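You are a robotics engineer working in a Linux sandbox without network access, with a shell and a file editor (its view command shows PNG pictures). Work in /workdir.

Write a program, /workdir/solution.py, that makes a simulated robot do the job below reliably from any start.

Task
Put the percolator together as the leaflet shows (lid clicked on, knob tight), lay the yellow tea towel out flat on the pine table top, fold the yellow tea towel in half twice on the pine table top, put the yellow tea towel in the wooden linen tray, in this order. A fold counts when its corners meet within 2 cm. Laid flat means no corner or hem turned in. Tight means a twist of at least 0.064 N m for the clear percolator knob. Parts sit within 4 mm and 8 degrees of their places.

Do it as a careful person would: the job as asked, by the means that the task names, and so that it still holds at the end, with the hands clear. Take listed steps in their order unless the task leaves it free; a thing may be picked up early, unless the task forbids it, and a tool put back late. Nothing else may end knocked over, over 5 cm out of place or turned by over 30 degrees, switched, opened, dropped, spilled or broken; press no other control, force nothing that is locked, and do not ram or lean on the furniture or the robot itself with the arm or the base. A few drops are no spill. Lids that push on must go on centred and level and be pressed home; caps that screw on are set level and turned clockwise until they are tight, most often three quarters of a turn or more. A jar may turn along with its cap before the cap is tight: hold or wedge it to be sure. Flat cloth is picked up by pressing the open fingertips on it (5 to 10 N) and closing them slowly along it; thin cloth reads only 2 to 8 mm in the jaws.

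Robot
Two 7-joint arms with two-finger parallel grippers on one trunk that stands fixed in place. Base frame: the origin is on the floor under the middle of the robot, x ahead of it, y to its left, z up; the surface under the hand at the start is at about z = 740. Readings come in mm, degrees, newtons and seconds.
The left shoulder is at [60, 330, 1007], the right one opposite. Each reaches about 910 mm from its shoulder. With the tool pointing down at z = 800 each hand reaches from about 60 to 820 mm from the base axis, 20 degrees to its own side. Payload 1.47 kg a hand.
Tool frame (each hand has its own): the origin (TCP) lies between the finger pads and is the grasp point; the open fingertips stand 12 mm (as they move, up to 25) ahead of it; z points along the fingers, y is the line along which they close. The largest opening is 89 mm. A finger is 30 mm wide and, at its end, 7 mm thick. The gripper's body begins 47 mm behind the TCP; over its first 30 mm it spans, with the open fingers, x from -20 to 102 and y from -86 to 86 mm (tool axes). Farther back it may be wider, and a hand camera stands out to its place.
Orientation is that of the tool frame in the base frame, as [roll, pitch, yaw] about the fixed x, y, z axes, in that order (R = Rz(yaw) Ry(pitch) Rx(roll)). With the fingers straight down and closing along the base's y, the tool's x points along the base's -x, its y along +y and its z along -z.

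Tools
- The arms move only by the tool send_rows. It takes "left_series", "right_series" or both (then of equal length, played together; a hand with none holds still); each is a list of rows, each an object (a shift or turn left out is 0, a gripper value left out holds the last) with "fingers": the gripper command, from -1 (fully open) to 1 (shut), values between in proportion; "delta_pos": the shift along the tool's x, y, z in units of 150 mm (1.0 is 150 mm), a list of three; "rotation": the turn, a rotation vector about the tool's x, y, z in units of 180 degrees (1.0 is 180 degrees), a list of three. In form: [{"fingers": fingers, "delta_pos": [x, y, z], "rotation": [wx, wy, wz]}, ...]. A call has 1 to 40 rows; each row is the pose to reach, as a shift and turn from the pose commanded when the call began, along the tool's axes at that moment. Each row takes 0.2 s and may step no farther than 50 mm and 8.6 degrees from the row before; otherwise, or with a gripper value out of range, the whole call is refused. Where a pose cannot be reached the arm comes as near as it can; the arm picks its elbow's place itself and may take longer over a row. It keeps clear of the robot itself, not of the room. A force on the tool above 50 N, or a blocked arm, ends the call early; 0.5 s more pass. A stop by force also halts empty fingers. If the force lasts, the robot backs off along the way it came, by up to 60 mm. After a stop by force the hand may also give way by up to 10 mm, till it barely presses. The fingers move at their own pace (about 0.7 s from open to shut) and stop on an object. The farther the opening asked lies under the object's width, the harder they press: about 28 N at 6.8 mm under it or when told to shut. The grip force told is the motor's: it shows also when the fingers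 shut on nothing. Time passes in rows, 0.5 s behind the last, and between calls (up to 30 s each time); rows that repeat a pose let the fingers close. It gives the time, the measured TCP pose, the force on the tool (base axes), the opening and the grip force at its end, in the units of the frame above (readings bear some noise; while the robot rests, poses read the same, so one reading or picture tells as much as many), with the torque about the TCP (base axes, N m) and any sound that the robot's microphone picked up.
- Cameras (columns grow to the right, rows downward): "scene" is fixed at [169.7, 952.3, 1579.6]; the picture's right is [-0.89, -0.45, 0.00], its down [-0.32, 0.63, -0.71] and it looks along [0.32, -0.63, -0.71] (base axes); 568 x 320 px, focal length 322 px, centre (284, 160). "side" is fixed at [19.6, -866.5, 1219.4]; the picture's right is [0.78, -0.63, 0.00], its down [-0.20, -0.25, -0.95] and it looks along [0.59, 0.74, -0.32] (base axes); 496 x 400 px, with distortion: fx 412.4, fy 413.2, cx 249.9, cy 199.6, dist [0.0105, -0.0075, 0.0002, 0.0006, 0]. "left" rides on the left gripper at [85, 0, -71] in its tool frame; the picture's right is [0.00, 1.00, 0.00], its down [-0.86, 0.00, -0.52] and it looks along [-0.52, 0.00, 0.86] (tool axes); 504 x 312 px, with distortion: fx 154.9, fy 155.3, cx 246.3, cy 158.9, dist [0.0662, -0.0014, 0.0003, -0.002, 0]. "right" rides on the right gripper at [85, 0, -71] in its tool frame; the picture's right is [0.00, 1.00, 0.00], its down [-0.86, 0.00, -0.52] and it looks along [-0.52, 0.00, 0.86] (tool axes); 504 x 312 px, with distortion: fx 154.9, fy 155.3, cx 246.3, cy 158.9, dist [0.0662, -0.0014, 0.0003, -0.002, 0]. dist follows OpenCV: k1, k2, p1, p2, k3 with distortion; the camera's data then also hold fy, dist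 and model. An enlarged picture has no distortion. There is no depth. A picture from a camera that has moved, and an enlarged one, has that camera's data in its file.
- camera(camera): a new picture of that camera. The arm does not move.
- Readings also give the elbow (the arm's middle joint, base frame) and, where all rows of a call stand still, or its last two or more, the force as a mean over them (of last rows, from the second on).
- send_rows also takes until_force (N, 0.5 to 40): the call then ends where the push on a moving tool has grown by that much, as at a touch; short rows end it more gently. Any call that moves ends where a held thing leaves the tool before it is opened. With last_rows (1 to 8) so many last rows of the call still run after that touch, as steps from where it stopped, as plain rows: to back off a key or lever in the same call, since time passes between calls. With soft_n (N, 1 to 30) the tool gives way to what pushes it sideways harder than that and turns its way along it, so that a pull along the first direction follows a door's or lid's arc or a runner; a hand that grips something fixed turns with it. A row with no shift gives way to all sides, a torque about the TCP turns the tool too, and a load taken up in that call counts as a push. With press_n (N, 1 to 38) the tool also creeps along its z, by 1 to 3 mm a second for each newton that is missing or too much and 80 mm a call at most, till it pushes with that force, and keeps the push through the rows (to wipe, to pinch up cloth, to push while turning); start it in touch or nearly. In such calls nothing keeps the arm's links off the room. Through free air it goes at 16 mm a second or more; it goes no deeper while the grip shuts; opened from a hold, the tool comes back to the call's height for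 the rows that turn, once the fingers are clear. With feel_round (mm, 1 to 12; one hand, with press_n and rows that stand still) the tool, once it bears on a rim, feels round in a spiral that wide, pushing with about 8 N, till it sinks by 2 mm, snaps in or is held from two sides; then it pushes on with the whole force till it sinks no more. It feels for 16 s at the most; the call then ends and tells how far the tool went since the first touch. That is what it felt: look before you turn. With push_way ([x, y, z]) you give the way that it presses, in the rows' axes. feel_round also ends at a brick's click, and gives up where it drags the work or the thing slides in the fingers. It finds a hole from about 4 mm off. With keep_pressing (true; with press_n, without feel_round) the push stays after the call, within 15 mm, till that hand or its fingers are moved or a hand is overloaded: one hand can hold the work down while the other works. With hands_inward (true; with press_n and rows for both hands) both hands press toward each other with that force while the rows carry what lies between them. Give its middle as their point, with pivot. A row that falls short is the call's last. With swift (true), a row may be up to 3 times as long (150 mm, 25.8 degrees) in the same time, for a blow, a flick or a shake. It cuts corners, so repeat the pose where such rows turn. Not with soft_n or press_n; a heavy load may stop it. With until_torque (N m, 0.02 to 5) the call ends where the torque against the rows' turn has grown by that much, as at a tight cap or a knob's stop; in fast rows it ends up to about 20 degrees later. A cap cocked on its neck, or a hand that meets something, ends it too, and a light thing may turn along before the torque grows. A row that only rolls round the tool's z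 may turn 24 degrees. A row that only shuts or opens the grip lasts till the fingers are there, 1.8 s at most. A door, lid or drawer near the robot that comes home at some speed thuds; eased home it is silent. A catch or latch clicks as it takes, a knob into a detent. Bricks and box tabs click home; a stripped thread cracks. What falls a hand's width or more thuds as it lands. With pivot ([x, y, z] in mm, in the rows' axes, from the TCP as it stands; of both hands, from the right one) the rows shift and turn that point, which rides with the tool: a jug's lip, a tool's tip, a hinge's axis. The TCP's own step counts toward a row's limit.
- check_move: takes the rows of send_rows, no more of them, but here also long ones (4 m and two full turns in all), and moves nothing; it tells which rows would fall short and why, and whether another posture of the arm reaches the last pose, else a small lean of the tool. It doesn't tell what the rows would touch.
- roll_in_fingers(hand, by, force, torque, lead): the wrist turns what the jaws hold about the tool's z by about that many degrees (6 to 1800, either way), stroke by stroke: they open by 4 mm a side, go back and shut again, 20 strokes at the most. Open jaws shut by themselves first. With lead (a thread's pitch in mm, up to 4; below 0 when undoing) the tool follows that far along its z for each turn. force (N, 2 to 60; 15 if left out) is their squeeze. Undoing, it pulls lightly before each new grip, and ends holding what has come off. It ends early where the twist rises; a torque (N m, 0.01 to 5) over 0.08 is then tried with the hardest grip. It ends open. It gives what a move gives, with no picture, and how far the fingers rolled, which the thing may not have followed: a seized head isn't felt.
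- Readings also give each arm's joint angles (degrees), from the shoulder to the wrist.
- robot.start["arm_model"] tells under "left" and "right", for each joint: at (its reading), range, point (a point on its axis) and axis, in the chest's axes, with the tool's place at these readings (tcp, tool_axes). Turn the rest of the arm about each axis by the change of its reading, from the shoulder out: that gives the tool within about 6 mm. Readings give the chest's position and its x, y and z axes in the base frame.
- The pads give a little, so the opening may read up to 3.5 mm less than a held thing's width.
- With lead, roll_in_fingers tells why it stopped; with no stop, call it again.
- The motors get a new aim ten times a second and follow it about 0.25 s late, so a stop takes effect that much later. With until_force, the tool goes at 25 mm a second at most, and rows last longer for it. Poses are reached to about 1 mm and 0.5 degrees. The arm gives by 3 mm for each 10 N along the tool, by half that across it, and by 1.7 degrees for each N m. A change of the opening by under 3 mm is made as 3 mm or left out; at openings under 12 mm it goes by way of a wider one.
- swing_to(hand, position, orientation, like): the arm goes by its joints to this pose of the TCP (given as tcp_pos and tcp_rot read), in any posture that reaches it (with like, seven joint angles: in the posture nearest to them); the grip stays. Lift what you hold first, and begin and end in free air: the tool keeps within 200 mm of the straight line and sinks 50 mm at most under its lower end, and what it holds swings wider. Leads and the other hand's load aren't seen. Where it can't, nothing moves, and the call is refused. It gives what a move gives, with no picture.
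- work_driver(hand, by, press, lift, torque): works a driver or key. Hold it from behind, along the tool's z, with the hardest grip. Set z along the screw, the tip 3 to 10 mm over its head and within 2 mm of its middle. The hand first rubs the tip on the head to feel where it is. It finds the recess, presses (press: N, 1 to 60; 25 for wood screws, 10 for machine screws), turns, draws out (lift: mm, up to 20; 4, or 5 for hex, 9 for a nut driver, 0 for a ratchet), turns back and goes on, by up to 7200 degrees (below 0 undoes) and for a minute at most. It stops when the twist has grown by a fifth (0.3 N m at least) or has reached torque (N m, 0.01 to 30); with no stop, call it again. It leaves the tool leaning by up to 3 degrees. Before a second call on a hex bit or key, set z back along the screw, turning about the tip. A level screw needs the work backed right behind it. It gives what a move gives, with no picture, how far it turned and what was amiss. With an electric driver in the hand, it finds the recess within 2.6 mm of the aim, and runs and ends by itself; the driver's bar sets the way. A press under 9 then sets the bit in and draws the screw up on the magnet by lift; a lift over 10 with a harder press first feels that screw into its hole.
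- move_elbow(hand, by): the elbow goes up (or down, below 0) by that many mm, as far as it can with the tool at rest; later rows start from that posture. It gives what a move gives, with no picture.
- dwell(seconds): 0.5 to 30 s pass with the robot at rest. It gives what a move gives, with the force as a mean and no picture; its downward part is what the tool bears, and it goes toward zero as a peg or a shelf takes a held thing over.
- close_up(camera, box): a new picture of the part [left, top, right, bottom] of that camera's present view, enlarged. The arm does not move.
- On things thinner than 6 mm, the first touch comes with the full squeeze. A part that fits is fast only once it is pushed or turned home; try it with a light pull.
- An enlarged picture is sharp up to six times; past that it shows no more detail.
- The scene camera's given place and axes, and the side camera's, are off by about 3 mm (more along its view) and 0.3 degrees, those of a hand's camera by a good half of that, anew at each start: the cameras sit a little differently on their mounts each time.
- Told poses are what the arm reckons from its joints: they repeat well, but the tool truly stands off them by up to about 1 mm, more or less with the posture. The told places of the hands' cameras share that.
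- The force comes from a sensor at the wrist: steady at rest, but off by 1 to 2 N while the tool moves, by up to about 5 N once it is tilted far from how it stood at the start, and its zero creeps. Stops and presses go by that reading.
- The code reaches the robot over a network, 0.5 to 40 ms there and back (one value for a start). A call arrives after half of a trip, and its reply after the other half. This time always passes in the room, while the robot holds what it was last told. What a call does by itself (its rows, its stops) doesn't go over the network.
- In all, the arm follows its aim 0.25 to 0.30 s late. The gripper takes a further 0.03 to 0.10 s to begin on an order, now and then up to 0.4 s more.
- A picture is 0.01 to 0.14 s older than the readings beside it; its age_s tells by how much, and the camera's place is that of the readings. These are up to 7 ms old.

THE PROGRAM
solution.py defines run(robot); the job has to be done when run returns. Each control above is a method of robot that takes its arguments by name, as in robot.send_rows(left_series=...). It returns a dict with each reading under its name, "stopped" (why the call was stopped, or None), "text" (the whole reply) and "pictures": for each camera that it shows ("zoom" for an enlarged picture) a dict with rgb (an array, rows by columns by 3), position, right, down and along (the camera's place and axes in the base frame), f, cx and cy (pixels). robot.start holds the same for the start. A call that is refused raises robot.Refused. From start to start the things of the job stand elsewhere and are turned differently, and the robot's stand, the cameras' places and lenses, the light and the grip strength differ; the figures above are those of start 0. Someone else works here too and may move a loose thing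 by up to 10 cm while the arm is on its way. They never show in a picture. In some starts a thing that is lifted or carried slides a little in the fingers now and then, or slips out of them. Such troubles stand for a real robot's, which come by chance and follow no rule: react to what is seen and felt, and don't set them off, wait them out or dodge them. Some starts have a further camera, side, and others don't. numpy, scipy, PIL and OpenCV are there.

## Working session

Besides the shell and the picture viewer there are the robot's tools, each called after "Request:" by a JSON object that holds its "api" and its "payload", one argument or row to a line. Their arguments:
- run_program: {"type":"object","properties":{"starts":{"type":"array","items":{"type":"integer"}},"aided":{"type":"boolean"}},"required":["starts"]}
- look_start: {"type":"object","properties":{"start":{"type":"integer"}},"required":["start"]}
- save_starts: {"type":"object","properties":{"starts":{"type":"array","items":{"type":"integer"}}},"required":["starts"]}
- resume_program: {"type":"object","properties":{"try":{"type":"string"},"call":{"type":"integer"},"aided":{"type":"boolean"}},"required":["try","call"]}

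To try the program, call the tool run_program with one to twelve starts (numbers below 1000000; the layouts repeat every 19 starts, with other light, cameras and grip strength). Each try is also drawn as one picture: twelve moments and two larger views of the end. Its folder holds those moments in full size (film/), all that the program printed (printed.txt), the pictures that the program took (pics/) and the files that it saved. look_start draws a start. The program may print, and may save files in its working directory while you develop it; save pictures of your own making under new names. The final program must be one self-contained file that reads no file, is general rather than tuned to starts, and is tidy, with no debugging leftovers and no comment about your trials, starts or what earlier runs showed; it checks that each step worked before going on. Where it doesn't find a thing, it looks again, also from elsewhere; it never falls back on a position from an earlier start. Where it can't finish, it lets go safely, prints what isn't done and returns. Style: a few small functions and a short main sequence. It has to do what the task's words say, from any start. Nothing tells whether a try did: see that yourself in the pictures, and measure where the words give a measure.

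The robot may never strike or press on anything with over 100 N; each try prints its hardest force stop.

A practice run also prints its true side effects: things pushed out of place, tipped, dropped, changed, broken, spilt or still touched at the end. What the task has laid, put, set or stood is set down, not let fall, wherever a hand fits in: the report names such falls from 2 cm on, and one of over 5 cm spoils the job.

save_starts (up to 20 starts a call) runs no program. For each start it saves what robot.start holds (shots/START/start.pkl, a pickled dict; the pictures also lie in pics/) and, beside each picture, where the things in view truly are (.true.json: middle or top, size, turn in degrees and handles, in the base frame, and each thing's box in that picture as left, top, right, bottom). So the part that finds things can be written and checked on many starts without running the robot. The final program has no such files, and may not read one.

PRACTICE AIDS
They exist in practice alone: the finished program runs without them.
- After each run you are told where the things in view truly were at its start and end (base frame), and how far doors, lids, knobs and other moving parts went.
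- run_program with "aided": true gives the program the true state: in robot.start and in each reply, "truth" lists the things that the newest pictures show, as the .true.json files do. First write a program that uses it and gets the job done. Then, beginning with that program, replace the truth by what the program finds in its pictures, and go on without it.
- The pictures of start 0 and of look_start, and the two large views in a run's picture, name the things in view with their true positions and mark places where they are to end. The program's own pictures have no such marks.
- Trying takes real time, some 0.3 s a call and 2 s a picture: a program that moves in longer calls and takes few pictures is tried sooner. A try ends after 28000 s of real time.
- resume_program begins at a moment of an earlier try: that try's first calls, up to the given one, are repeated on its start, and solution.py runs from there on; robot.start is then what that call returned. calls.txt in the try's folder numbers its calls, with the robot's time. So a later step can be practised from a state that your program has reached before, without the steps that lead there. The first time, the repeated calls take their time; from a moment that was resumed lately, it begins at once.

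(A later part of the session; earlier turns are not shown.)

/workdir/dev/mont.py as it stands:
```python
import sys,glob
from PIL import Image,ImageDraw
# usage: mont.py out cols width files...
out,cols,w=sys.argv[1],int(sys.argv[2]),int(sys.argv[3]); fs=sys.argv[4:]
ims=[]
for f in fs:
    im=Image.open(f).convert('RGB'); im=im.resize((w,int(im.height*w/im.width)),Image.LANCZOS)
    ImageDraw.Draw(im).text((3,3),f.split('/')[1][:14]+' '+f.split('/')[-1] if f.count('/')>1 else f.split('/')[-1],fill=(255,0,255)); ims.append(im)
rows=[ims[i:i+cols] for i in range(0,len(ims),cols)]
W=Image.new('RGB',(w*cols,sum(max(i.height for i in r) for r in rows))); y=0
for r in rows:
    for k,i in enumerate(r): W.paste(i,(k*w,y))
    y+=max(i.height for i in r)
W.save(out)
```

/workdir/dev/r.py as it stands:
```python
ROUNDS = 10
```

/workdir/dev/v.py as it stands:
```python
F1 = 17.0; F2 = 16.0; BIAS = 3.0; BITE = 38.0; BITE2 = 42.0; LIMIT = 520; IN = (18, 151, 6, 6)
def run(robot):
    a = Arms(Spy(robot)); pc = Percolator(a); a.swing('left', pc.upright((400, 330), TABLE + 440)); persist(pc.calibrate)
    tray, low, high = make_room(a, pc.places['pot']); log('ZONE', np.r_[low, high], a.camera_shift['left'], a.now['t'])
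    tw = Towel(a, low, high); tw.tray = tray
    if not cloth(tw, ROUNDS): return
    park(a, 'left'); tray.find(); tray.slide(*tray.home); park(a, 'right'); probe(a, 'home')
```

View /workdir/m0.png

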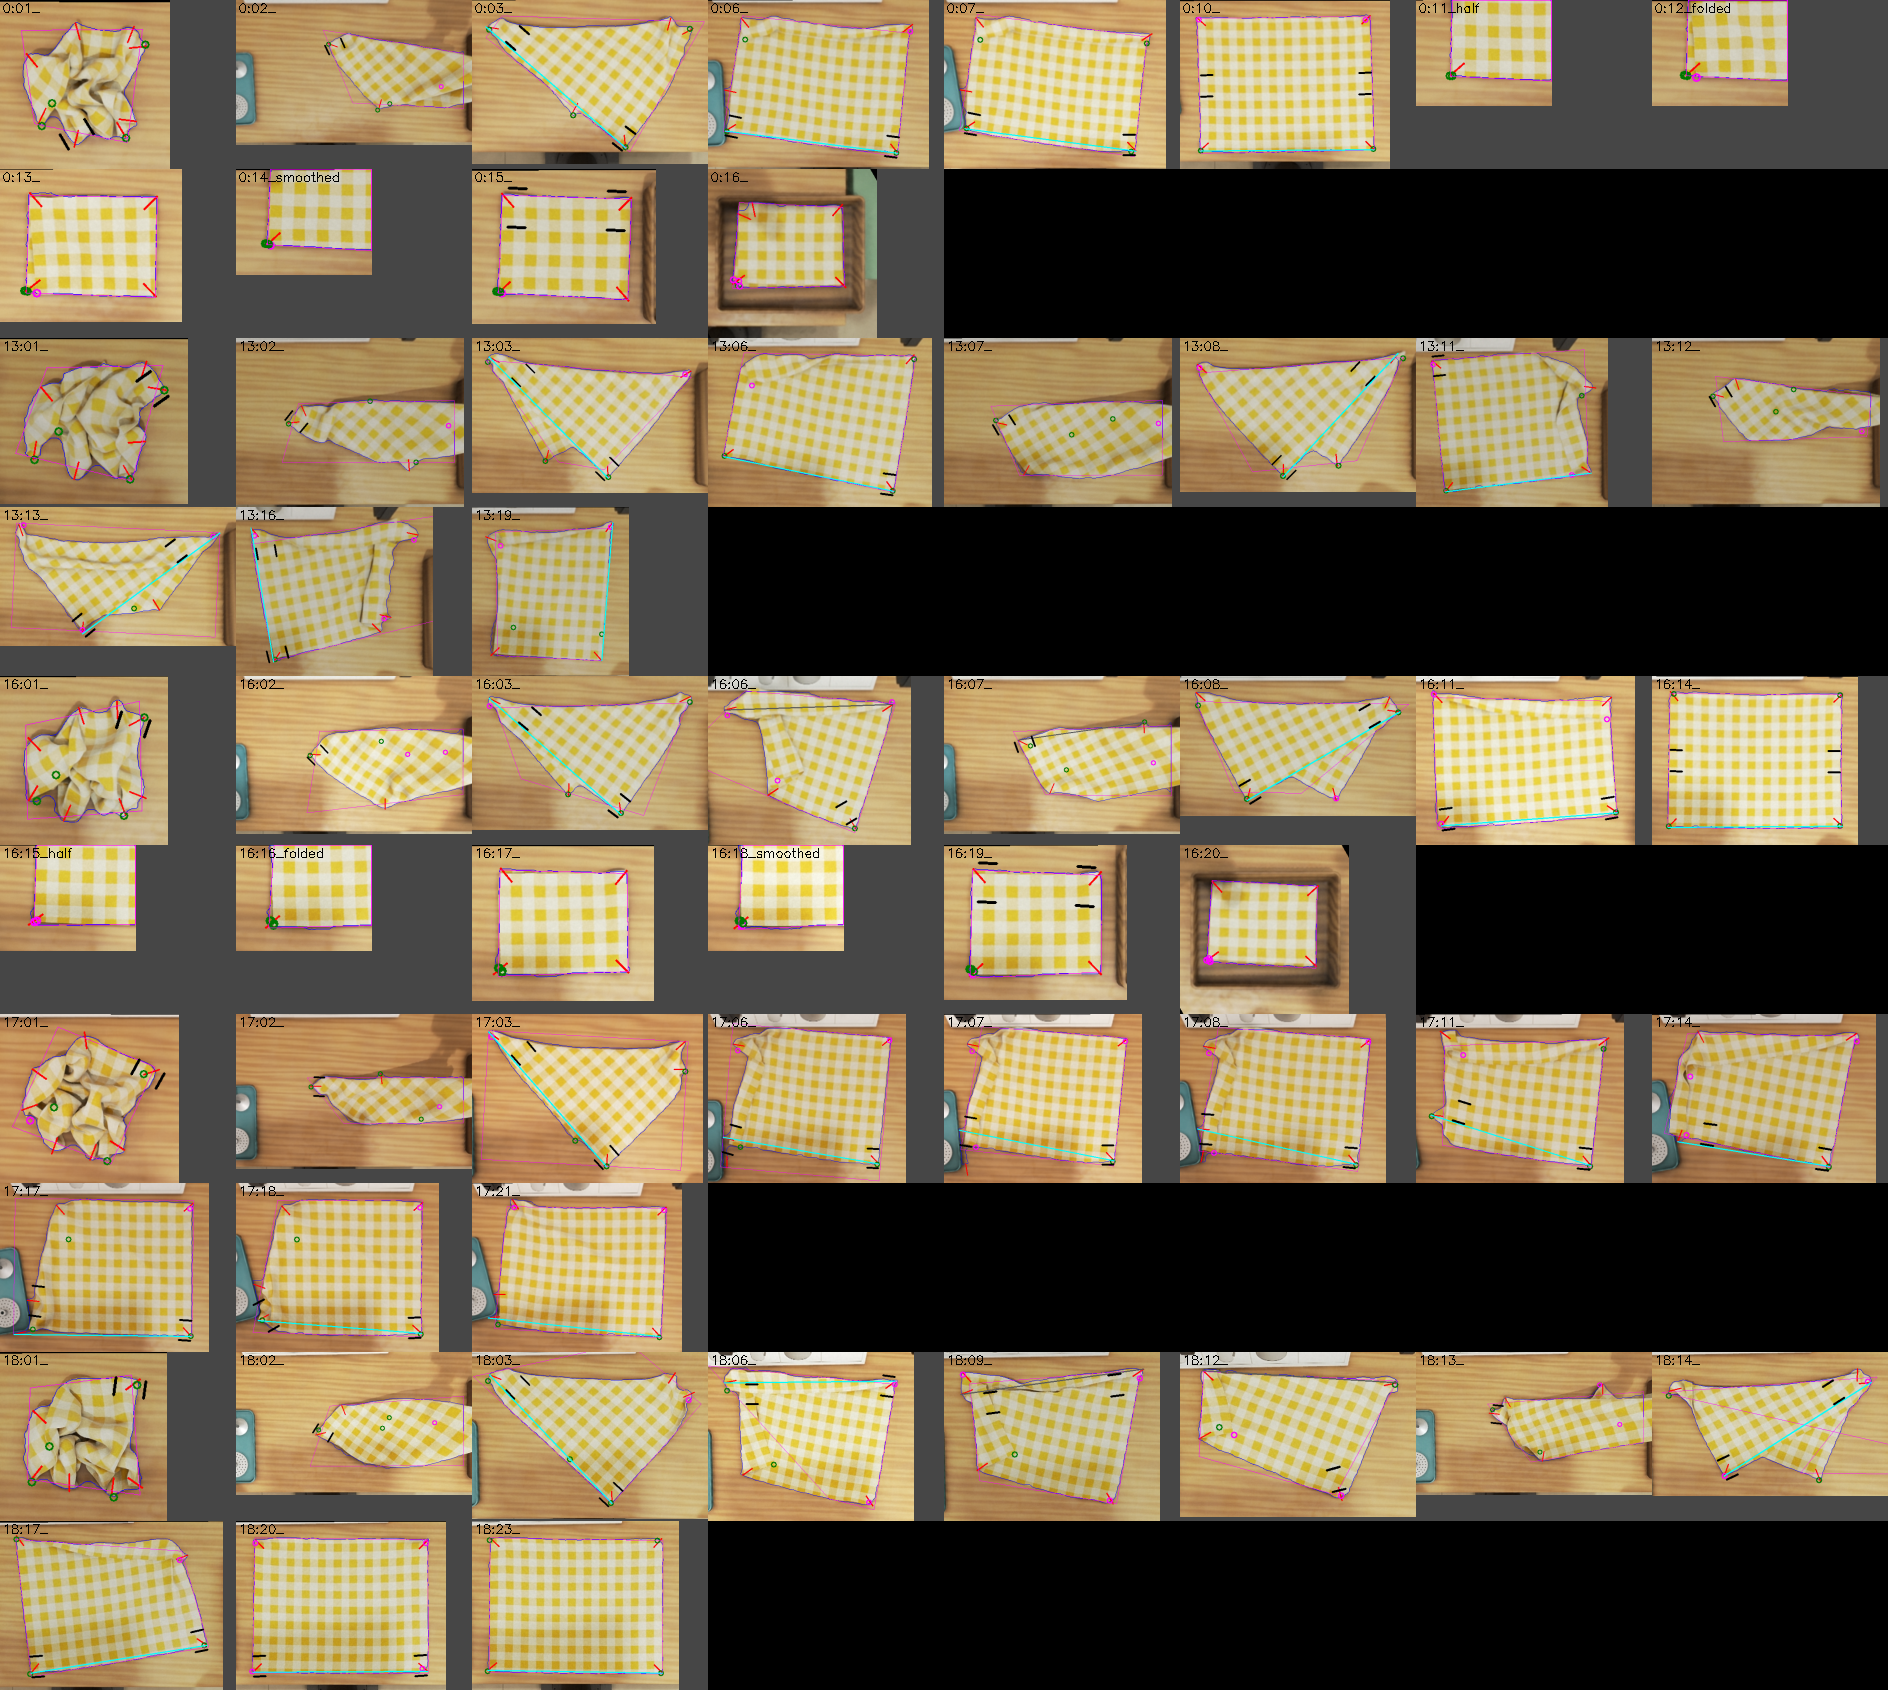

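```bash
cd /workdir && for s in 4 18; do grep -E "\] (P lay|LOOK|   true)" runs/082_start$s/log.txt | cut -c9-170 | grep -A2 "P lay" | grep -v "^--" | sed -E 's/T-?[0-9.]+,-?[0-9.]+//g; s/hems.*//'; done | tail -24;  python3 dev/mont.py m0.png 8 236 $(ls runs/082_start4/j*lay*.png | tail -10) $(ls runs/082_start18/j*lay*.png | tail -6)
```

```text
P lay      <527> 591,122,746   578,-299,742  290,-310,741  296,114,758   | l 591,108,770 g2.6 F0  r 591,-295,772 g2.6 F1 
   true [[623, 121, 750], [603, -299, 764], [290, -310, 741], [296, 114, 758]] open 0.99 top 764.0
LOOK20  area 1.004 
P lay      <530> 290,126,742   291,-310,744  591,-310,747  594,105,776   | l 593,106,772 g1.9 F0  r 591,-295,770 g2.6 F-1 
   true [[290, 126, 742], [291, -310, 744], [622, -314, 747], [626, 114, 741]] open 0.99 top 753.0
LOOK23  area 1.004 
P lay      <448> 545,-197,748  519,226,742   348,108,742   255,-136,751  | l 544,173,774 g2.9 F7  r 544,-182,771 g2.5 F0 
   true [[567, -196, 755], [551, 231, 742], [363, 112, 742], [267, -130, 751]] open 0.74 top 768.0
LOOK6  area 0.764 
P lay      <448> 542,-200,745  551,229,770   388,106,742   260,-111,751  | l 543,170,771 g2.9 F4  r 545,-180,771 g2.5 F-0 
   true [[565, -193, 754], [574, 226, 749], [385, 103, 742], [276, -122, 751]] open 0.68 top 770.0
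LOOK9  area 0.682 
P lay      <405> 549,-229,741  453,164,741   441,127,756   309,-107,751  | l 545,175,774 g4.7 F5  r 544,-183,770 g2.5 F-0 
   true [[577, -224, 741], [482, 167, 741], [465, 134, 757], [330, -104, 751]] open 0.57 top 770.0
LOOK12  area 0.58 
P lay      <518> 318,-294,741  245,137,741   546,170,767   525,-234,766  | l 545,155,770 g2.5 F-1  r 545,-162,771 g2.5 F1 
   true [[316, -293, 741], [245, 138, 741], [578, 172, 746], [527, -232, 770]] open 0.85 top 772.0
LOOK17  area 0.859 
P lay      <529> 544,-215,746  545,217,749   247,223,748   250,-203,751  | l 544,199,770 g2.9 F-0  r 544,-206,770 g2.5 F-0 
   true [[567, -213, 758], [567, 214, 759], [246, 222, 748], [253, -204, 751]] open 1.0 top 759.0
LOOK20  area 0.995 
P lay      <529> 240,-218,741  245,220,741   544,215,756   543,-202,764  | l 544,199,770 g2.5 F-1  r 543,-206,771 g2.5 F-0 
   true [[240, -218, 741], [245, 220, 741], [576, 215, 742], [575, -209, 741]] open 1.0 top 753.0
LOOK23  area 1.007 
```

View /workdir/m0.png

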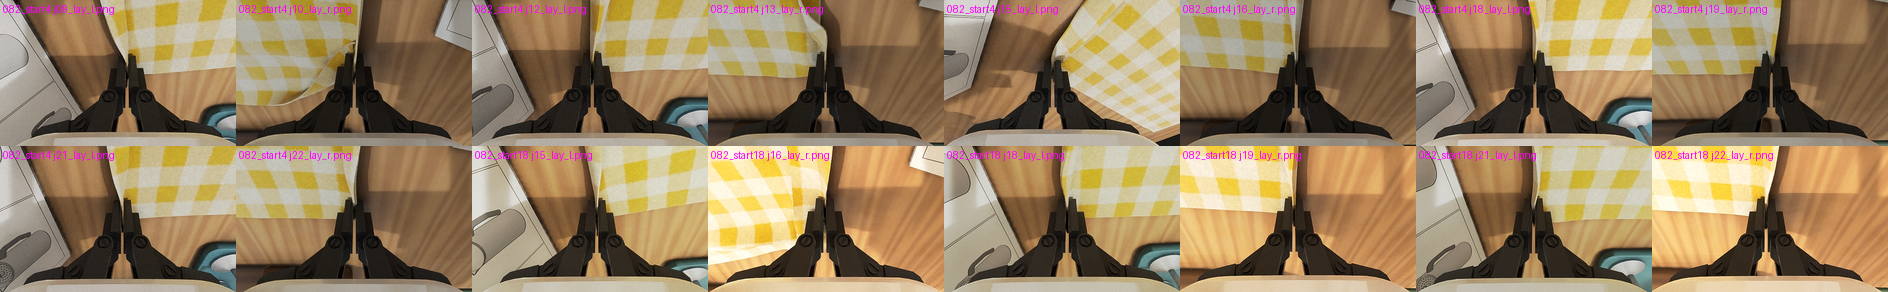

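```bash
cd /workdir/dev; wc -l p*.py tw.py e21.py v.py r.py dbg.py; cat mk.sh; cat p0_head.py p1_arms.py
```

```text
   41 p0_head.py
  162 p1_arms.py
   96 p2_view.py
   75 p3_parts_see.py
  140 p4_towel_see.py
  232 p5_percolator.py
  394 p6_towel.py
  178 p7_room.py
   88 tw.py
   29 e21.py
    7 v.py
    1 r.py
   39 dbg.py
 1482 total
"""Assemble the percolator, then spread, fold and put away the tea towel."""
import collections
import itertools

import cv2
import numpy as np
from scipy import ndimage
from scipy.optimize import least_squares
from scipy.spatial.transform import Rotation

HANDS = ("left", "right")
SIDE = {"left": 1.0, "right": -1.0}
OPEN = 89.0
TABLE = 740.0


class Failed(Exception):
    """A step could not be done."""


def unit(v):
    v = np.asarray(v, float)
    return v / np.linalg.norm(v)


def norm(v):
    return float(np.linalg.norm(v))


def heading(v):
    return float(np.degrees(np.arctan2(v[1], v[0])))


def toward(angle):
    return np.array([np.cos(np.radians(angle)), np.sin(np.radians(angle))])


def wrap(angle, period=360.0):
    return (angle + period / 2) % period - period / 2


# ---------------------------------------------------------------- moving the arms

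def pose(xy, z, yaw, lean=(0.0, 0.0)):
    """A hand pose: place, turn about the vertical, and the way the fingers lean (degrees).

    At yaw 0 the fingers close along y and the camera is on the robot's side."""
    return np.array([xy[0], xy[1], z, yaw, lean[0], lean[1]], float)


def axes_of(p):
    lean = Rotation.from_rotvec([p[5], -p[4], 0.0], degrees=True)
    return (lean * Rotation.from_euler("z", p[3], degrees=True)).as_matrix() @ np.diag([-1.0, 1.0, -1.0])


def raised(p, dz):
    return p + [0, 0, dz, 0, 0, 0]


def shifted(p, xy):
    return p + [xy[0], xy[1], 0, 0, 0, 0]


def turned(p, angle):
    return p + [0, 0, 0, angle, 0, 0]


def fingertip(gap):
    """How far the fingertips stand ahead of the TCP at this opening."""
    return 25.0 - 13.0 * ((gap - 10.0) / 79.0) ** 2


class Arms:
    """The robot's controls, with poses in the base frame."""

    def __init__(self, robot):
        self.robot = robot
        self.now = robot.dwell(seconds=0.5)
        self.shoulder = {h: np.array(self.now["chest position"][:2]) + [60.0, 330.0 * SIDE[h]] for h in HANDS}
        self.aim = {h: self.pose(h) for h in HANDS}
        self.camera_shift = {h: np.zeros(3) for h in HANDS}

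    def axes(self, hand):
        return Rotation.from_euler("xyz", self.now[hand + "_tcp_rot"], degrees=True).as_matrix()

    def place(self, hand):
        return np.array(self.now[hand + "_tcp_pos"], float)

    def gap(self, hand):
        return self.now[hand + "_finger_gap"]

    def force(self, hand):
        return np.array(self.now[hand + "_contact_force"], float)

    def wrist(self, hand, xy, yaw):
        """The last joint's angle that this yaw takes with the elbow up."""
        return SIDE[hand] * (yaw - heading(np.asarray(xy[:2]) - self.shoulder[hand])) - 180.0

    def yaw_for(self, hand, xy, wrist):
        return SIDE[hand] * (wrist - self.wrist(hand, xy, 0.0))

    def easy_yaw(self, hand, xy, yaw, period=360.0, wrist=0.0):
        """The yaw, give or take whole periods, that leaves the last joint nearest to `wrist`."""
        return yaw - SIDE[hand] * period * round((self.wrist(hand, xy, yaw) - wrist) / period)

    def pose(self, hand):
        axes, place = self.axes(hand), self.place(hand)
        flat = axes[:2, 2]
        lean = flat / max(norm(flat), 1e-9) * np.degrees(np.arctan2(norm(flat), -axes[2, 2]))
        yaw = heading(Rotation.from_rotvec([-lean[1], lean[0], 0], degrees=True).apply(-axes[:, 0]))
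        return pose(place, place[2], self.easy_yaw(hand, place, yaw, wrist=self.now[hand + "_joint angles"][6]), lean)

    def call(self, control, hands, goals=None, **arguments):
        """Use a control, and keep track of the poses that the next rows will start from."""
        self.now = getattr(self.robot, control)(**arguments)
        if self.now["stopped"] and "as was ask" not in self.now["stopped"] and "torque" not in self.now["stopped"]: say(self, 'STOP ' + control)  #DBG
        for hand in hands:
            found = self.pose(hand)
            goal = goals[hand] if goals and not self.now["stopped"] else found
            self.aim[hand] = goal + 0.3 * (found - goal) if norm(found - goal) < 2.0 else found
        return self.now["stopped"]

    def rows(self, hand, poses, gaps):
        place, axes = self.aim[hand][:3], axes_of(self.aim[hand])
        rows = []
        for p, gap in zip(poses, gaps):
            row = {"delta_pos": (axes.T @ (p[:3] - place) / 150.0).tolist(),
                   "rotation": (Rotation.from_matrix(axes.T @ axes_of(p)).as_rotvec() / np.pi).tolist()}
            if gap is not None:
                row["fingers"] = float(np.clip(1.0 - 2.0 * gap / OPEN, -1.0, 1.0))
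            rows.append(row)
        return rows

    def trace(self, ways, speed, spin):
        """Cut each hand's way points into rows that the hands play together."""
        last = {h: self.aim[h] for h in ways}
        out = {h: [] for h in ways}
        for goals in zip(*ways.values()):
            steps = [g - last[h] for h, g in zip(ways, goals)]
            seconds = max(max(norm(s[:3]) / speed, (abs(s[3]) + norm(s[4:])) / spin) for s in steps)
            count = max(1, int(np.ceil(seconds / 0.2)))
            for h, s in zip(ways, steps):
                out[h] += [last[h] + s * k / count for k in range(1, count + 1)]
                last[h] = last[h] + s
        return {h: poses + poses[-1:] for h, poses in out.items()}

    def move(self, ways, speed=220.0, gap=None, spin=40.0, **options):
        """Take one or both hands through their way points; returns why it stopped, or None."""
        poses = self.trace({h: np.atleast_2d(w) for h, w in ways.items()}, speed, spin)
        total = len(next(iter(poses.values())))
        size = int(np.ceil(total / np.ceil(total / 40)))
        for first in range(0, total, size):
            part = {h: p[first:first + size] for h, p in poses.items()}
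            series = {h + "_series": self.rows(h, p, [gap] * size) for h, p in part.items()}
            if self.call("send_rows", part, {h: p[-1] for h, p in part.items()}, **series, **options):
                return self.now["stopped"]
            if any(norm(self.place(h) - p[-1][:3]) > 15 for h, p in part.items()):
                log('SHORT', [(h[0], self.place(h).astype(int), p[-1].astype(int)) for h, p in part.items()], [str(v)[8:90] for k, v in self.now.items() if 'reach' in k])  #DBG
                return "out of reach"
        return None

    def travel(self, goals, height, **options):
        """Go up to a safe height, across, and down to the goals."""
        def lifted(p):
            return raised(p, max(0.0, height - p[2]))
        return self.move({h: [lifted(self.aim[h]), lifted(goal), goal] for h, goal in goals.items()}, **options)

    def fingers(self, hands, gaps, **options):
        gaps = np.atleast_1d(gaps)
        series = {h + "_series": self.rows(h, [self.aim[h]] * len(gaps), gaps) for h in hands}
        return self.call("send_rows", hands, None if options else self.aim, **series, **options)

    def work_fingers(self, strokes, press):
        """Open or shut slowly while pressing down; a stroke is (first gap, last gap, the hand's shift meanwhile)."""
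        count = max(1, int(max(abs(last - first) for first, last, _ in strokes.values()) / 5))
        shares = np.clip(np.arange(count + 4) / count, 0, 1)
        series = {}
        for hand, (first, last, shift) in strokes.items():
            gaps = first + (last - first) * np.r_[0, shares[:-1]]
            series[hand + "_series"] = self.rows(hand, [shifted(self.aim[hand], share * shift) for share in shares],
                                                 np.where(gaps < 13, 0.0, gaps))
        return self.call("send_rows", strokes, **series, press_n=press)

    def swing(self, hand, goal):
        """Go by the joints, and arrive with the elbow up."""
        reach = heading(goal[:2] - self.shoulder[hand]) * -SIDE[hand]
        like = [reach, 5.0, 0.0, 105.0, 0.0, 75.0, float(np.clip(self.wrist(hand, goal, goal[3]), -170, 170))]
        turn = Rotation.from_matrix(axes_of(goal)).as_euler("xyz", degrees=True)
        self.call("swing_to", [hand], {hand: goal}, hand=hand, position=goal[:3].tolist(), orientation=turn.tolist(),
                  like=like)

    def wait(self, seconds):
        self.call("dwell", [], seconds=seconds)

    def picture(self, hand, points=None):
        """The hand camera's picture, or the part of it that shows these points, enlarged."""
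        shift = self.axes(hand) @ self.camera_shift[hand]
        whole = View(self.robot.camera(camera=hand)["pictures"][hand], shift)
        if points is None:
            return whole
        return View(self.robot.close_up(camera=hand, box=whole.box_round(points))["pictures"]["zoom"], shift)

cat: mk.sh: No such file or directory
```

```bash
cd /workdir/dev; cat p6_towel.py
```

```text
# ---------------------------------------------------------------- handling the towel

Spot = collections.namedtuple("Spot", "pose gap shift")


def level_spot(point, yaw, gap):
    return Spot(pose(point, TABLE + fingertip(gap), yaw), gap, np.zeros(2))


def top_spot(tip):
    """A grip of the top layer alone, a little way in from a pointed place."""
    return level_spot(tip.point + 48 * toward(tip.inward), tip.inward + 90, 44.0)


def edge_spot(point, inward, bite, thickness=1.3):
    """A grip of an edge: one finger holds the cloth down, the other comes along the table and scoops it up."""
    gap, way = bite + 7.0, toward(inward)
    tilt = thickness / (gap + 7)
    middle = point + (bite - gap / 2 - tilt * fingertip(gap)) * way
    return Spot(pose(middle, TABLE + fingertip(gap), inward + 90, np.degrees(tilt) * way), gap, (gap / 2 - 1) * way)


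def tip_spot(sight, tip, inward):
    """A grip of a pointed place: of a flat corner by the hem that lies across `inward`, else across the point."""
    if sight.squareness(tip) > 0.4:
        swing = 45.0 if wrap(inward - tip.inward) > 0 else -45.0
        return edge_spot(tip.point + 17 * toward(tip.inward - swing), tip.inward + swing, BITE)
    middle = tip.point + 24 * toward(tip.inward)
    steps = np.arange(-40.0, 41.0)
    across = toward(tip.inward + 90)
    covered = steps[sight.at(sight.mask, middle + steps[:, None] * across)]
    low, high = (covered.min(), covered.max()) if len(covered) else (0.0, 0.0)
    return level_spot(middle + (low + high) / 2 * across, tip.inward, float(np.clip(high - low + 8, 46, 70)))


def hem_spot(sight, tip, other, inward):
    """A grip of a hem's end; where that end is folded up, of the top layer alone at the first place wide enough."""
    along, way = unit(other.point - tip.point), toward(inward)
    runs = np.arange(30.0, 135.0, 5.0)
    runs = runs[sight.at(sight.mask, tip.point + (runs[:, None] - 15) * along + 58 * way)]
    if len(runs) and sight.mask.sum() < 0.85 * LONG * SHORT and (runs[0] > 40 or sight.squareness(tip) < 0.4):
        return level_spot(tip.point + max(runs[0], 70.0) * along + 29 * way, inward + 90, 44.0)
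    return tip_spot(sight, tip, inward)


def scoop_pose(point, inward, yaw, gap):
    """The inner fingertip bears on the folded towel at this point, and the outer one on the table beside it."""
    tilt, way, ahead = min(np.arcsin(STACK / (gap + 7)), np.radians(13)), toward(inward), fingertip(gap)
    return pose(point - (ahead * np.sin(tilt) + gap / 2 * np.cos(tilt)) * way,
                TABLE + ahead * np.cos(tilt) + (gap / 2 + 7) * np.sin(tilt), yaw, np.degrees(tilt) * way)


def pair(middle, height, span, angle=90.0, lean=0.0, spin=0.0):
    """Poses for hands that hold a line of the towel between them; a spin of 180 turns their cameras outward."""
    return {h: pose(middle + SIDE[h] * span / 2 * toward(angle), TABLE + height, angle - 90 + SIDE[h] * (90 + spin),
                    lean * toward(angle - 90)) for h in HANDS}


def leaning(arms, xy, height, turn):
    """A pose on the second fold's arc, with the fingers pointing along the cloth as far as the reach allows."""
    poses = [pose(xy, TABLE + height, -90 - turn, lean * toward(-turn)) for lean in np.linspace(min(35, turn / 2), 0, 15)]
    return next((p for p in poses if norm(p[:2] - 247 * axes_of(p)[:2, 2] - arms.shoulder["right"]) < 693), poses[-1])


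class Towel:
    """Both hands' work on the towel, within the clear part of the table from `low` to `high`."""

    def __init__(self, arms, low, high):
        self.arms, self.low, self.high = arms, np.array(low, float), np.array(high, float)
        self.mid = np.array([self.low[0] + 200.0, max(self.high[1] - 270.0, (self.high[1] + self.low[1]) / 2 + 10)])
        self.near_hem = max(self.low[0] + 15.0, min(self.high[0] - 372.0, 290.0))
        self.level_yaw, self.tried, self.hem_helps = {}, [], True

    def usable(self, hand, xy, yaw):
        """The nearest yaw that the wrist can take there."""
        return self.arms.yaw_for(hand, xy, np.clip(self.arms.wrist(hand, xy, yaw), -165.0, 165.0))

    def sight(self, low, high):
        plan = Plan([self.arms.picture("left", patch(low, high, TABLE))], low, high, TABLE + 2)
        return Sight(plan, (plan.xy > self.low + 2).all(-1) & (plan.xy[..., 0] < self.high[0] - 2))

    def look(self, across=0.0, closely=True):
        xy = np.array([self.mid[0] + 10.0, max(self.mid[1] + across, -40.0)])
        self.arms.travel({"left": pose(xy, TABLE + 380, self.usable("left", xy, 0.0), (-8, 0))}, TABLE + 260, gap=OPEN)
        sight = self.sight(self.low - [10, 20], self.high + [10, 60])
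        if closely:
            sight = self.sight(np.floor(sight.outline.min(0) - 40), np.ceil(sight.outline.max(0) + 40))
        draw(self, sight)  #DBG
        return sight

    def corner_look(self, corner, tag=''):
        """The loose corners' surroundings, seen closely from straight above."""
        self.arms.travel({"left": pose(corner + [70, -25], TABLE + 190, 0.0)}, TABLE + 190, gap=OPEN)
        sight = self.sight(np.floor(corner - [50, 170]), np.floor(corner + [130, 60]))
        draw(self, sight, tag)  #DBG
        return sight

    def cramp(self, hand, spot):
        """By how much the hand at this spot would be short of room or of reach."""
        place, ahead, across = spot.pose[:2], toward(spot.pose[3]), toward(spot.pose[3] + 90)
        fingers = np.array([place + a * ahead + b * across * (spot.gap / 2 + 7) for a in (-15, 15) for b in (-1, 1)])
        body = np.array([place + a * ahead + b * across for a in (-102, 20) for b in (-70, 70)])
        radius = norm(place - self.arms.shoulder[hand])
        return max(0.0, self.low[1] + 25 - fingers[:, 1].min(), fingers[:, 1].max() - self.high[1] - 10,
                   self.low[0] + 5 - place[0], fingers[:, 0].max() - self.high[0] + 3,
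                   *(body.max(0) - self.high - [40, 70]), radius - 675, 195 - radius,
                   abs(self.arms.wrist(hand, place, spot.pose[3])) - 168)

    def facing(self, hand, spot, span):
        """The spot, turned so that the wrist can later point the cloth's `span` at the other hand."""
        turn = wrap(-90.0 * SIDE[hand] - span)
        best = min((spot._replace(pose=turned(spot.pose, 180.0 * k)) for k in range(-4, 5)),
                   key=lambda s: 50 * self.cramp(hand, s) + abs(SIDE[hand] * (s.pose[3] + turn) - 60.0))
        self.level_yaw[hand] = best.pose[3] + turn
        return best

    def touch_down(self, spots, press):
        """Set the fingertips on their spots."""
        arms = self.arms
        mark(spots)  #DBG
        if arms.travel({h: raised(s.pose, 70) for h, s in spots.items()}, TABLE + 200):
            raise Failed("the towel is out of reach")
        for hand, spot in spots.items():
            arms.fingers([hand], spot.gap)
        arms.move({h: raised(s.pose, 45) for h, s in spots.items()}, speed=100)
        arms.move({h: raised(s.pose, 2) for h, s in spots.items()}, speed=25, until_force=press)
        arms.fingers(spots, [None] * 4, press_n=press)
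        if max(arms.place(h)[2] - s.pose[2] for h, s in spots.items()) > 22:
            raise Failed("something is in the way of the fingers")

    def pinch(self, spots):
        arms = self.arms
        self.tried += [spot.pose[:2] for spot in spots.values()]
        self.touch_down(spots, 7)
        gaps = {h: s.gap for h, s in spots.items()}
        for _ in range(8):
            if not arms.work_fingers({h: (gaps[h], 0.0, s.shift * gaps[h] / s.gap) for h, s in spots.items()}, 7):
                break
            gaps = {h: arms.gap(h) for h in spots}
        say(arms, 'shut', *spots)  #DBG
        self.carry({h: raised(arms.aim[h], 20) for h in spots}, speed=60)
        if min(arms.gap(h) for h in spots) < 1.3:
            raise Failed("the grip of the towel is too slight")

    def holds(self, hand):
        return 0.8 < self.arms.gap(hand) < 18

    def carry(self, ways, speed=130.0):
        if self.arms.move(ways, speed=speed):
            raise Failed("the towel could not be carried on")
        if not all(self.holds(h) for h in ways):
            raise Failed("the towel is not in the hand")

    def smooth_out(self, way, apart=np.zeros(2)):
        """Let go, and stroke the pinched-up ends out along this way without touching what lies flat."""
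        arms = self.arms
        arms.fingers(HANDS, 21.0)
        ends = {h: shifted(arms.aim[h], 42 * way) for h in HANDS}
        arms.move({h: [end, shifted(raised(end, 70), SIDE[h] * apart)] for h, end in ends.items()}, speed=80)

    def let_go(self):
        """Set down whatever the hands hold, in the middle of the clear part."""
        arms = self.arms
        holding = sorted((h for h in HANDS if self.holds(h)), key=lambda h: arms.aim[h][2])
        for hand in sorted(HANDS, key=lambda h: holding.index(h) if h in holding else -1):
            place = arms.aim[hand]
            if hand in holding and place[2] > TABLE + 70:
                xy = self.mid + [60, 150 * SIDE[hand]]
                yaw = self.usable(hand, xy, place[3])
                arms.move({hand: [pose(xy - [60, 40 * SIDE[hand]], place[2], yaw), pose(xy, TABLE + 45, yaw)]}, speed=150)
            arms.fingers([hand], max(50.0, arms.gap(hand)))
            arms.move({hand: raised(arms.aim[hand], 60)})
            park(arms, hand)

    # ---- spreading

    def trail(self):
        """Let the towel hang from the right hand, then draw it over the table: its lowest corner comes last."""
        arms = self.arms

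        def at(across, height, lean):
            xy = self.mid + [0, across]
            return pose(xy, TABLE + height, self.usable("right", xy, -30.0), lean * unit(xy - arms.shoulder["right"]))

        self.carry({"right": [raised(arms.aim["right"], 120), at(190, 570, 55)]}, speed=200)
        arms.wait(1.0)
        self.carry({"right": [at(170, 520, 48), at(-130, 270, 0), at(-250, 230, 0)]})

    def abreast(self, x, height, width, lean=0.0):
        """Poses for the hands side by side."""
        places = {h: np.array([x, self.mid[1] + SIDE[h] * width / 2]) for h in HANDS}
        return {h: pose(xy, TABLE + height, self.usable(h, xy, self.level_yaw[h]), (lean, 0)) for h, xy in places.items()}

    def carry_both(self, stands, speed=130.0):
        self.carry({h: [poses[h] for poses in stands] for h in HANDS}, speed)

    def carry_abreast(self, *stations):
        self.carry_both([self.abreast(*station) for station in stations])

    def stretch(self, most):
        """Lift the towel between the hands and draw it taut; returns how far apart they get."""
        arms, x = self.arms, self.low[0] + 170.0
        width = min(norm(arms.place("left") - arms.place("right")), 280.0)
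        self.carry({h: raised(arms.aim[h], max(0.0, TABLE + 120 - arms.aim[h][2])) for h in HANDS})
        self.carry_abreast((x, 400, width))
        arms.move(self.abreast(x, 400, most), speed=25, until_force=2.0)
        width = norm(arms.place("left") - arms.place("right"))
        log('WIDTH', round(width), arms.gap('left'), arms.gap('right'), arms.force('left'), [round(arms.aim[h][3]) for h in HANDS])  #DBG
        return width

    def lay(self, width, length):
        """Draw the hanging towel over the table's front edge, and down flat behind it."""
        edge, end = self.low[0], self.near_hem + length
        self.carry_abreast((edge - 25, 380, width, -22), (edge - 25, length - 35, width, -22), (edge + 140, 130, width),
                           (end - 40, 50, width), (end, 31, width))
        if length > 280: probe(self.arms, 'lay', *HANDS, r=50)  #DBG
        self.smooth_out(toward(0))

    def hem_spots(self, sight):
        """Grips for the ends of the likeliest long hem that the hands can get at, if there is one."""
        for score, left, right, inward in sight.long_hems():
            spots = {hand: self.facing(hand, hem_spot(sight, tip, other, inward), heading(other.point - tip.point))
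                     for hand, tip, other in (("left", left, right), ("right", right, left))}
            log('HEM', round(score, 2), [(round(s.gap), round(self.cramp(h, s))) for h, s in spots.items()]) if score > 0.55 else 0  #DBG
            if score > 0.55 and max(self.cramp(h, s) for h, s in spots.items()) < 6:
                return spots
        return None

    def first_spot(self, sight):
        """Where to take the towel to let it hang: best by one of its own corners."""
        middle = sight.outline.mean(0)
        choices = [(-9.0, level_spot(middle, 0.0, 60.0), 0.0)]
        for tip in sight.tips:
            worth = sight.squareness(tip) + norm(tip.point - middle) / 100
            choices += [(worth, tip_spot(sight, tip, tip.inward + turn), tip.inward) for turn in (-45, 45)]
            choices += [(worth - (0.5 if self.hem_helps else -0.5), top_spot(tip), tip.inward)]

        def promise(choice):
            spot = self.facing("right", *choice[1:])
            used = sum(norm(spot.pose[:2] - earlier) < 30 for earlier in self.tried[-3:])
            return choice[0] - 2 * used - self.cramp("right", spot) - 10 * bool(self.cramp("right", spot))

        return self.facing("right", *max(choices, key=promise)[1:])

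    def lay_by_diagonal(self, sight):
        """Hang the towel from a tip, take the corner that trails, and lay it down from these two."""
        arms = self.arms
        park(arms, "left")
        self.pinch({"right": self.first_spot(sight)})
        self.trail()
        sight = self.look(110, closely=False)
        tip = max(sight.tips, key=lambda t: t.point[1])
        log('TRAIL', round(tip.point[1] - arms.place("right")[1]), round(sight.squareness(tip), 1))  #DBG
        spot = self.facing("left", tip_spot(sight, tip, tip.inward + 45 * np.sign(wrap(-90 - tip.inward))), tip.inward)
        if tip.point[1] < arms.place("right")[1] + 270 or self.cramp("left", spot):
            park(arms, "left")
            down = shifted(raised(arms.aim["right"], -180), (0, 10))
            arms.move({"right": down}, speed=130)
            raise Failed("the towel trails too short")
        self.pinch({"left": spot})
        self.lay(self.stretch(500.0) - 20, 260)

    def spread(self, sight):
        spots = self.hem_spots(sight) if self.hem_helps else None
        if spots:
            self.pinch(spots)
            self.lay(self.stretch(LONG) - 6, SHORT - BITE)
        else:
            self.lay_by_diagonal(sight)
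        return bool(spots)

    # ---- folding

    def fold_once(self, sight):
        """Lift the towel by the middles of its short hems, and draw it over the table's edge with both halves hanging."""
        arms, edge = self.arms, self.low[0]
        near_left, near_right, far_right, far_left = sight.corners
        left, right = (near_left + far_left) / 2, (near_right + far_right) / 2
        middle, span, angle = (left + right) / 2, norm(left - right) - 38, heading(left - right)
        self.pinch({h: Spot(p, 48.0, np.zeros(2)) for h, p in pair(middle, fingertip(48), span, angle).items()})

        across, last = max(min(self.high[1] - 255, -125), self.low[1] + 228), max(475 - edge, 230)

        def at(run, height, lean=0.0):
            return pair(np.array([edge + run, across]), height, span - 2, lean=lean)

        self.carry_both([pair(middle, 215, span - 2, angle), at(-30, 215, -22)])
        arms.wait(1.0)
        self.carry_both([at(-30, 145, -22), at(90, 95), at(last - 40, 48), at(last, 31)], 100)
        probe(arms, 'half')  #DBG
        ends = arms.aim["left"][:2], arms.aim["right"][:2]
        arms.fingers(["left"], 24)
        arms.fingers(["right"], 16)
        arms.move({"left": raised(arms.aim["left"], 40)}, speed=60)
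        return ends

    def fold_again(self, left, right):
        """Lead the crease's right end, which still stands between the fingers, round by the near side onto its left end."""
        arms = self.arms
        self.corner_look(left - [150, -19], 'half')
        park(arms, "left")
        arms.fingers(["right"], [0, 0])
        middle, radius = (left + right) / 2, norm(left - right) / 2
        stations = [(middle + np.sqrt(radius ** 2 - (height - 31) ** 2) * toward(-90 - turn), height, turn)
                    for turn, height in ((12, 62), (35, 90), (62, 105), (90, 110), (118, 105), (145, 88), (168, 62))]
        way = [leaning(arms, xy, height, turn) for xy, height, turn in stations + [(left + SET + [12, 0], 45, 180)]]
        log('LEAN', *[round(norm(p[4:])) for p in way[-3:]])  #DBG
        self.carry({"right": way + [pose(left + SET, TABLE + 37, -270)]}, speed=100)
        arms.fingers(["right"], 24)
        arms.move({"right": raised(arms.aim["right"], 40)}, speed=60)

    def smooth(self, sight, floor=TABLE):
        """Hold the fold down at its open end, and stroke the top layers taut toward the loose corners."""
        arms = self.arms
        loose, fold, closed, _ = sight.corners
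        along, back = unit(loose - fold), unit(closed - fold)
        tips = {"right": pose(fold + 10 * along + 17 * back, floor + 31, heading(back), 5 * along),
                "left": pose(loose - 42 * along + 28 * back, floor + 31, heading(back) + 180, -5 * along)}
        arms.travel({"left": raised(tips["left"], 35), "right": shifted(raised(tips["right"], 26), -22 * along)}, TABLE + 200, gap=0)
        arms.move({"right": raised(tips["right"], 4)}, speed=25)
        for hand, press in (("right", 8.0), ("left", 1.5)):
            arms.move({hand: raised(tips[hand], 2)}, speed=25, until_force=press)
            arms.fingers([hand], [None] * 5, press_n=press)
        arms.move({"left": shifted(arms.aim["left"], 18 * along)}, speed=15, press_n=1.5)
        for hand in ("right", "left"):
            arms.move({hand: raised(arms.aim[hand], 45)}, speed=60)

    # ---- putting it away

    def scoop(self, sight):
        """Take all four layers at both ends of the crease."""
        arms = self.arms
        _, _, right, left = sight.corners
        along = unit(left - right)
        inward, gaps = heading(along) + 90, np.r_[np.linspace(60, 14, 12), 5, 5, 5]
        points = {"left": left - 26 * along + 52 * toward(inward), "right": right + 26 * along + 52 * toward(inward)}
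        strokes = {h: np.array([scoop_pose(points[h], inward, inward - 180 + 270 * SIDE[h], gap) for gap in gaps])
                   for h in HANDS}
        for hand in HANDS:
            arms.swing(hand, shifted(raised(strokes[hand][0], 260), 50 * SIDE[hand] * along))
        self.touch_down({h: Spot(strokes[h][0], gaps[0], np.zeros(2)) for h in HANDS}, 24)
        for stroke in strokes.values():
            stroke[:, 2] -= 0.3 * fingertip(gaps)
        for first, last in ((0, 4), (4, 8), (8, 15)):
            steps = np.minimum(np.arange(first, last) + 1, len(gaps) - 1)
            arms.call("send_rows", HANDS, press_n=24, **{
                h + "_series": arms.rows(h, raised(stroke[steps], arms.aim[h][2] - stroke[first, 2]),
                                         np.where(gaps < 13, 0.0, gaps)[first:last]) for h, stroke in strokes.items()})
        arms.call("send_rows", HANDS, **{h + "_series": arms.rows(h, [raised(arms.aim[h], 10 * k) for k in (1, 2, 3, 3)], [None] * 4)
                                         for h in HANDS})
        log('LIFT', *[arms.gap(h) for h in HANDS])  #DBG

    def put_in(self, sight, middle, yaw):
        """Let the folded towel hang by its crease, and draw it over the tray's near wall and down inside."""
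        arms = self.arms
        self.scoop(sight)
        left, right = arms.aim["left"][:2], arms.aim["right"][:2]
        start, span, angle = (left + right) / 2, norm(left - right), heading(left - right)
        wall = middle + 5 * toward(yaw) - TRAY_WIDTH / 2 * toward(yaw - 90)

        def at(run, height, lean=0.0):
            return pair(wall + run * toward(yaw - 90), height, span, yaw, lean, 180)

        self.carry_both([pair(start - [run, 0], height, span, angle, 0, 180) for run, height in ((40, 120), (100, 200))]
                        + [at(-45, 230, -15)], 110)
        arms.wait(1.0)
        self.carry_both([at(-45, 175, -15), at(20, 162), at(70, 120), at(130, 75), at(165, 42), at(165, 38)], 90)
        arms.fingers(HANDS, [21, 30, 40])
        arms.move({h: [raised(arms.aim[h], 55), shifted(raised(arms.aim[h], 110), (0, 70 * SIDE[h]))] for h in HANDS}, speed=80)

    def look_in(self, middle):
        """The towel in the tray, seen from as straight above as the left hand gets."""
        arms = self.arms
        out = unit(middle - arms.shoulder["left"])
        arms.travel({"left": pose(middle - 120 * out, TABLE + 300, heading(out) + 180, 25 * out)}, TABLE + 260, gap=OPEN)
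        low, high = np.floor(middle - 175), np.floor(middle + 175)
        plan = Plan([arms.picture("left", patch(low, high, TABLE))], low, high, TABLE + 12)
        sight = Sight(plan, plan.seen)
        draw(self, sight)  #DBG
        return sight

    def pat(self, sight, inset, press, rows, tag):
        """Press the loose corners down with shut fingers."""
        arms = self.arms
        loose, fold, _, crease = sight.corners
        along, back = unit(fold - loose), unit(crease - loose)
        xy = loose + inset[0] * along + inset[1] * back
        tip = pose(xy, TABLE + 37, arms.easy_yaw("right", xy, heading(along), 180))
        arms.travel({"right": raised(tip, 45)}, TABLE + 82, gap=0)
        arms.move({"right": raised(tip, -3)}, speed=25, until_force=4)
        arms.fingers(["right"], [None] * rows, press_n=press)
        z = arms.place("right")[2]
        arms.move({"right": raised(tip, 45)}, speed=60)
        arms.wait(1.0); probe(arms, tag); log('   patz', z)  #DBG
```

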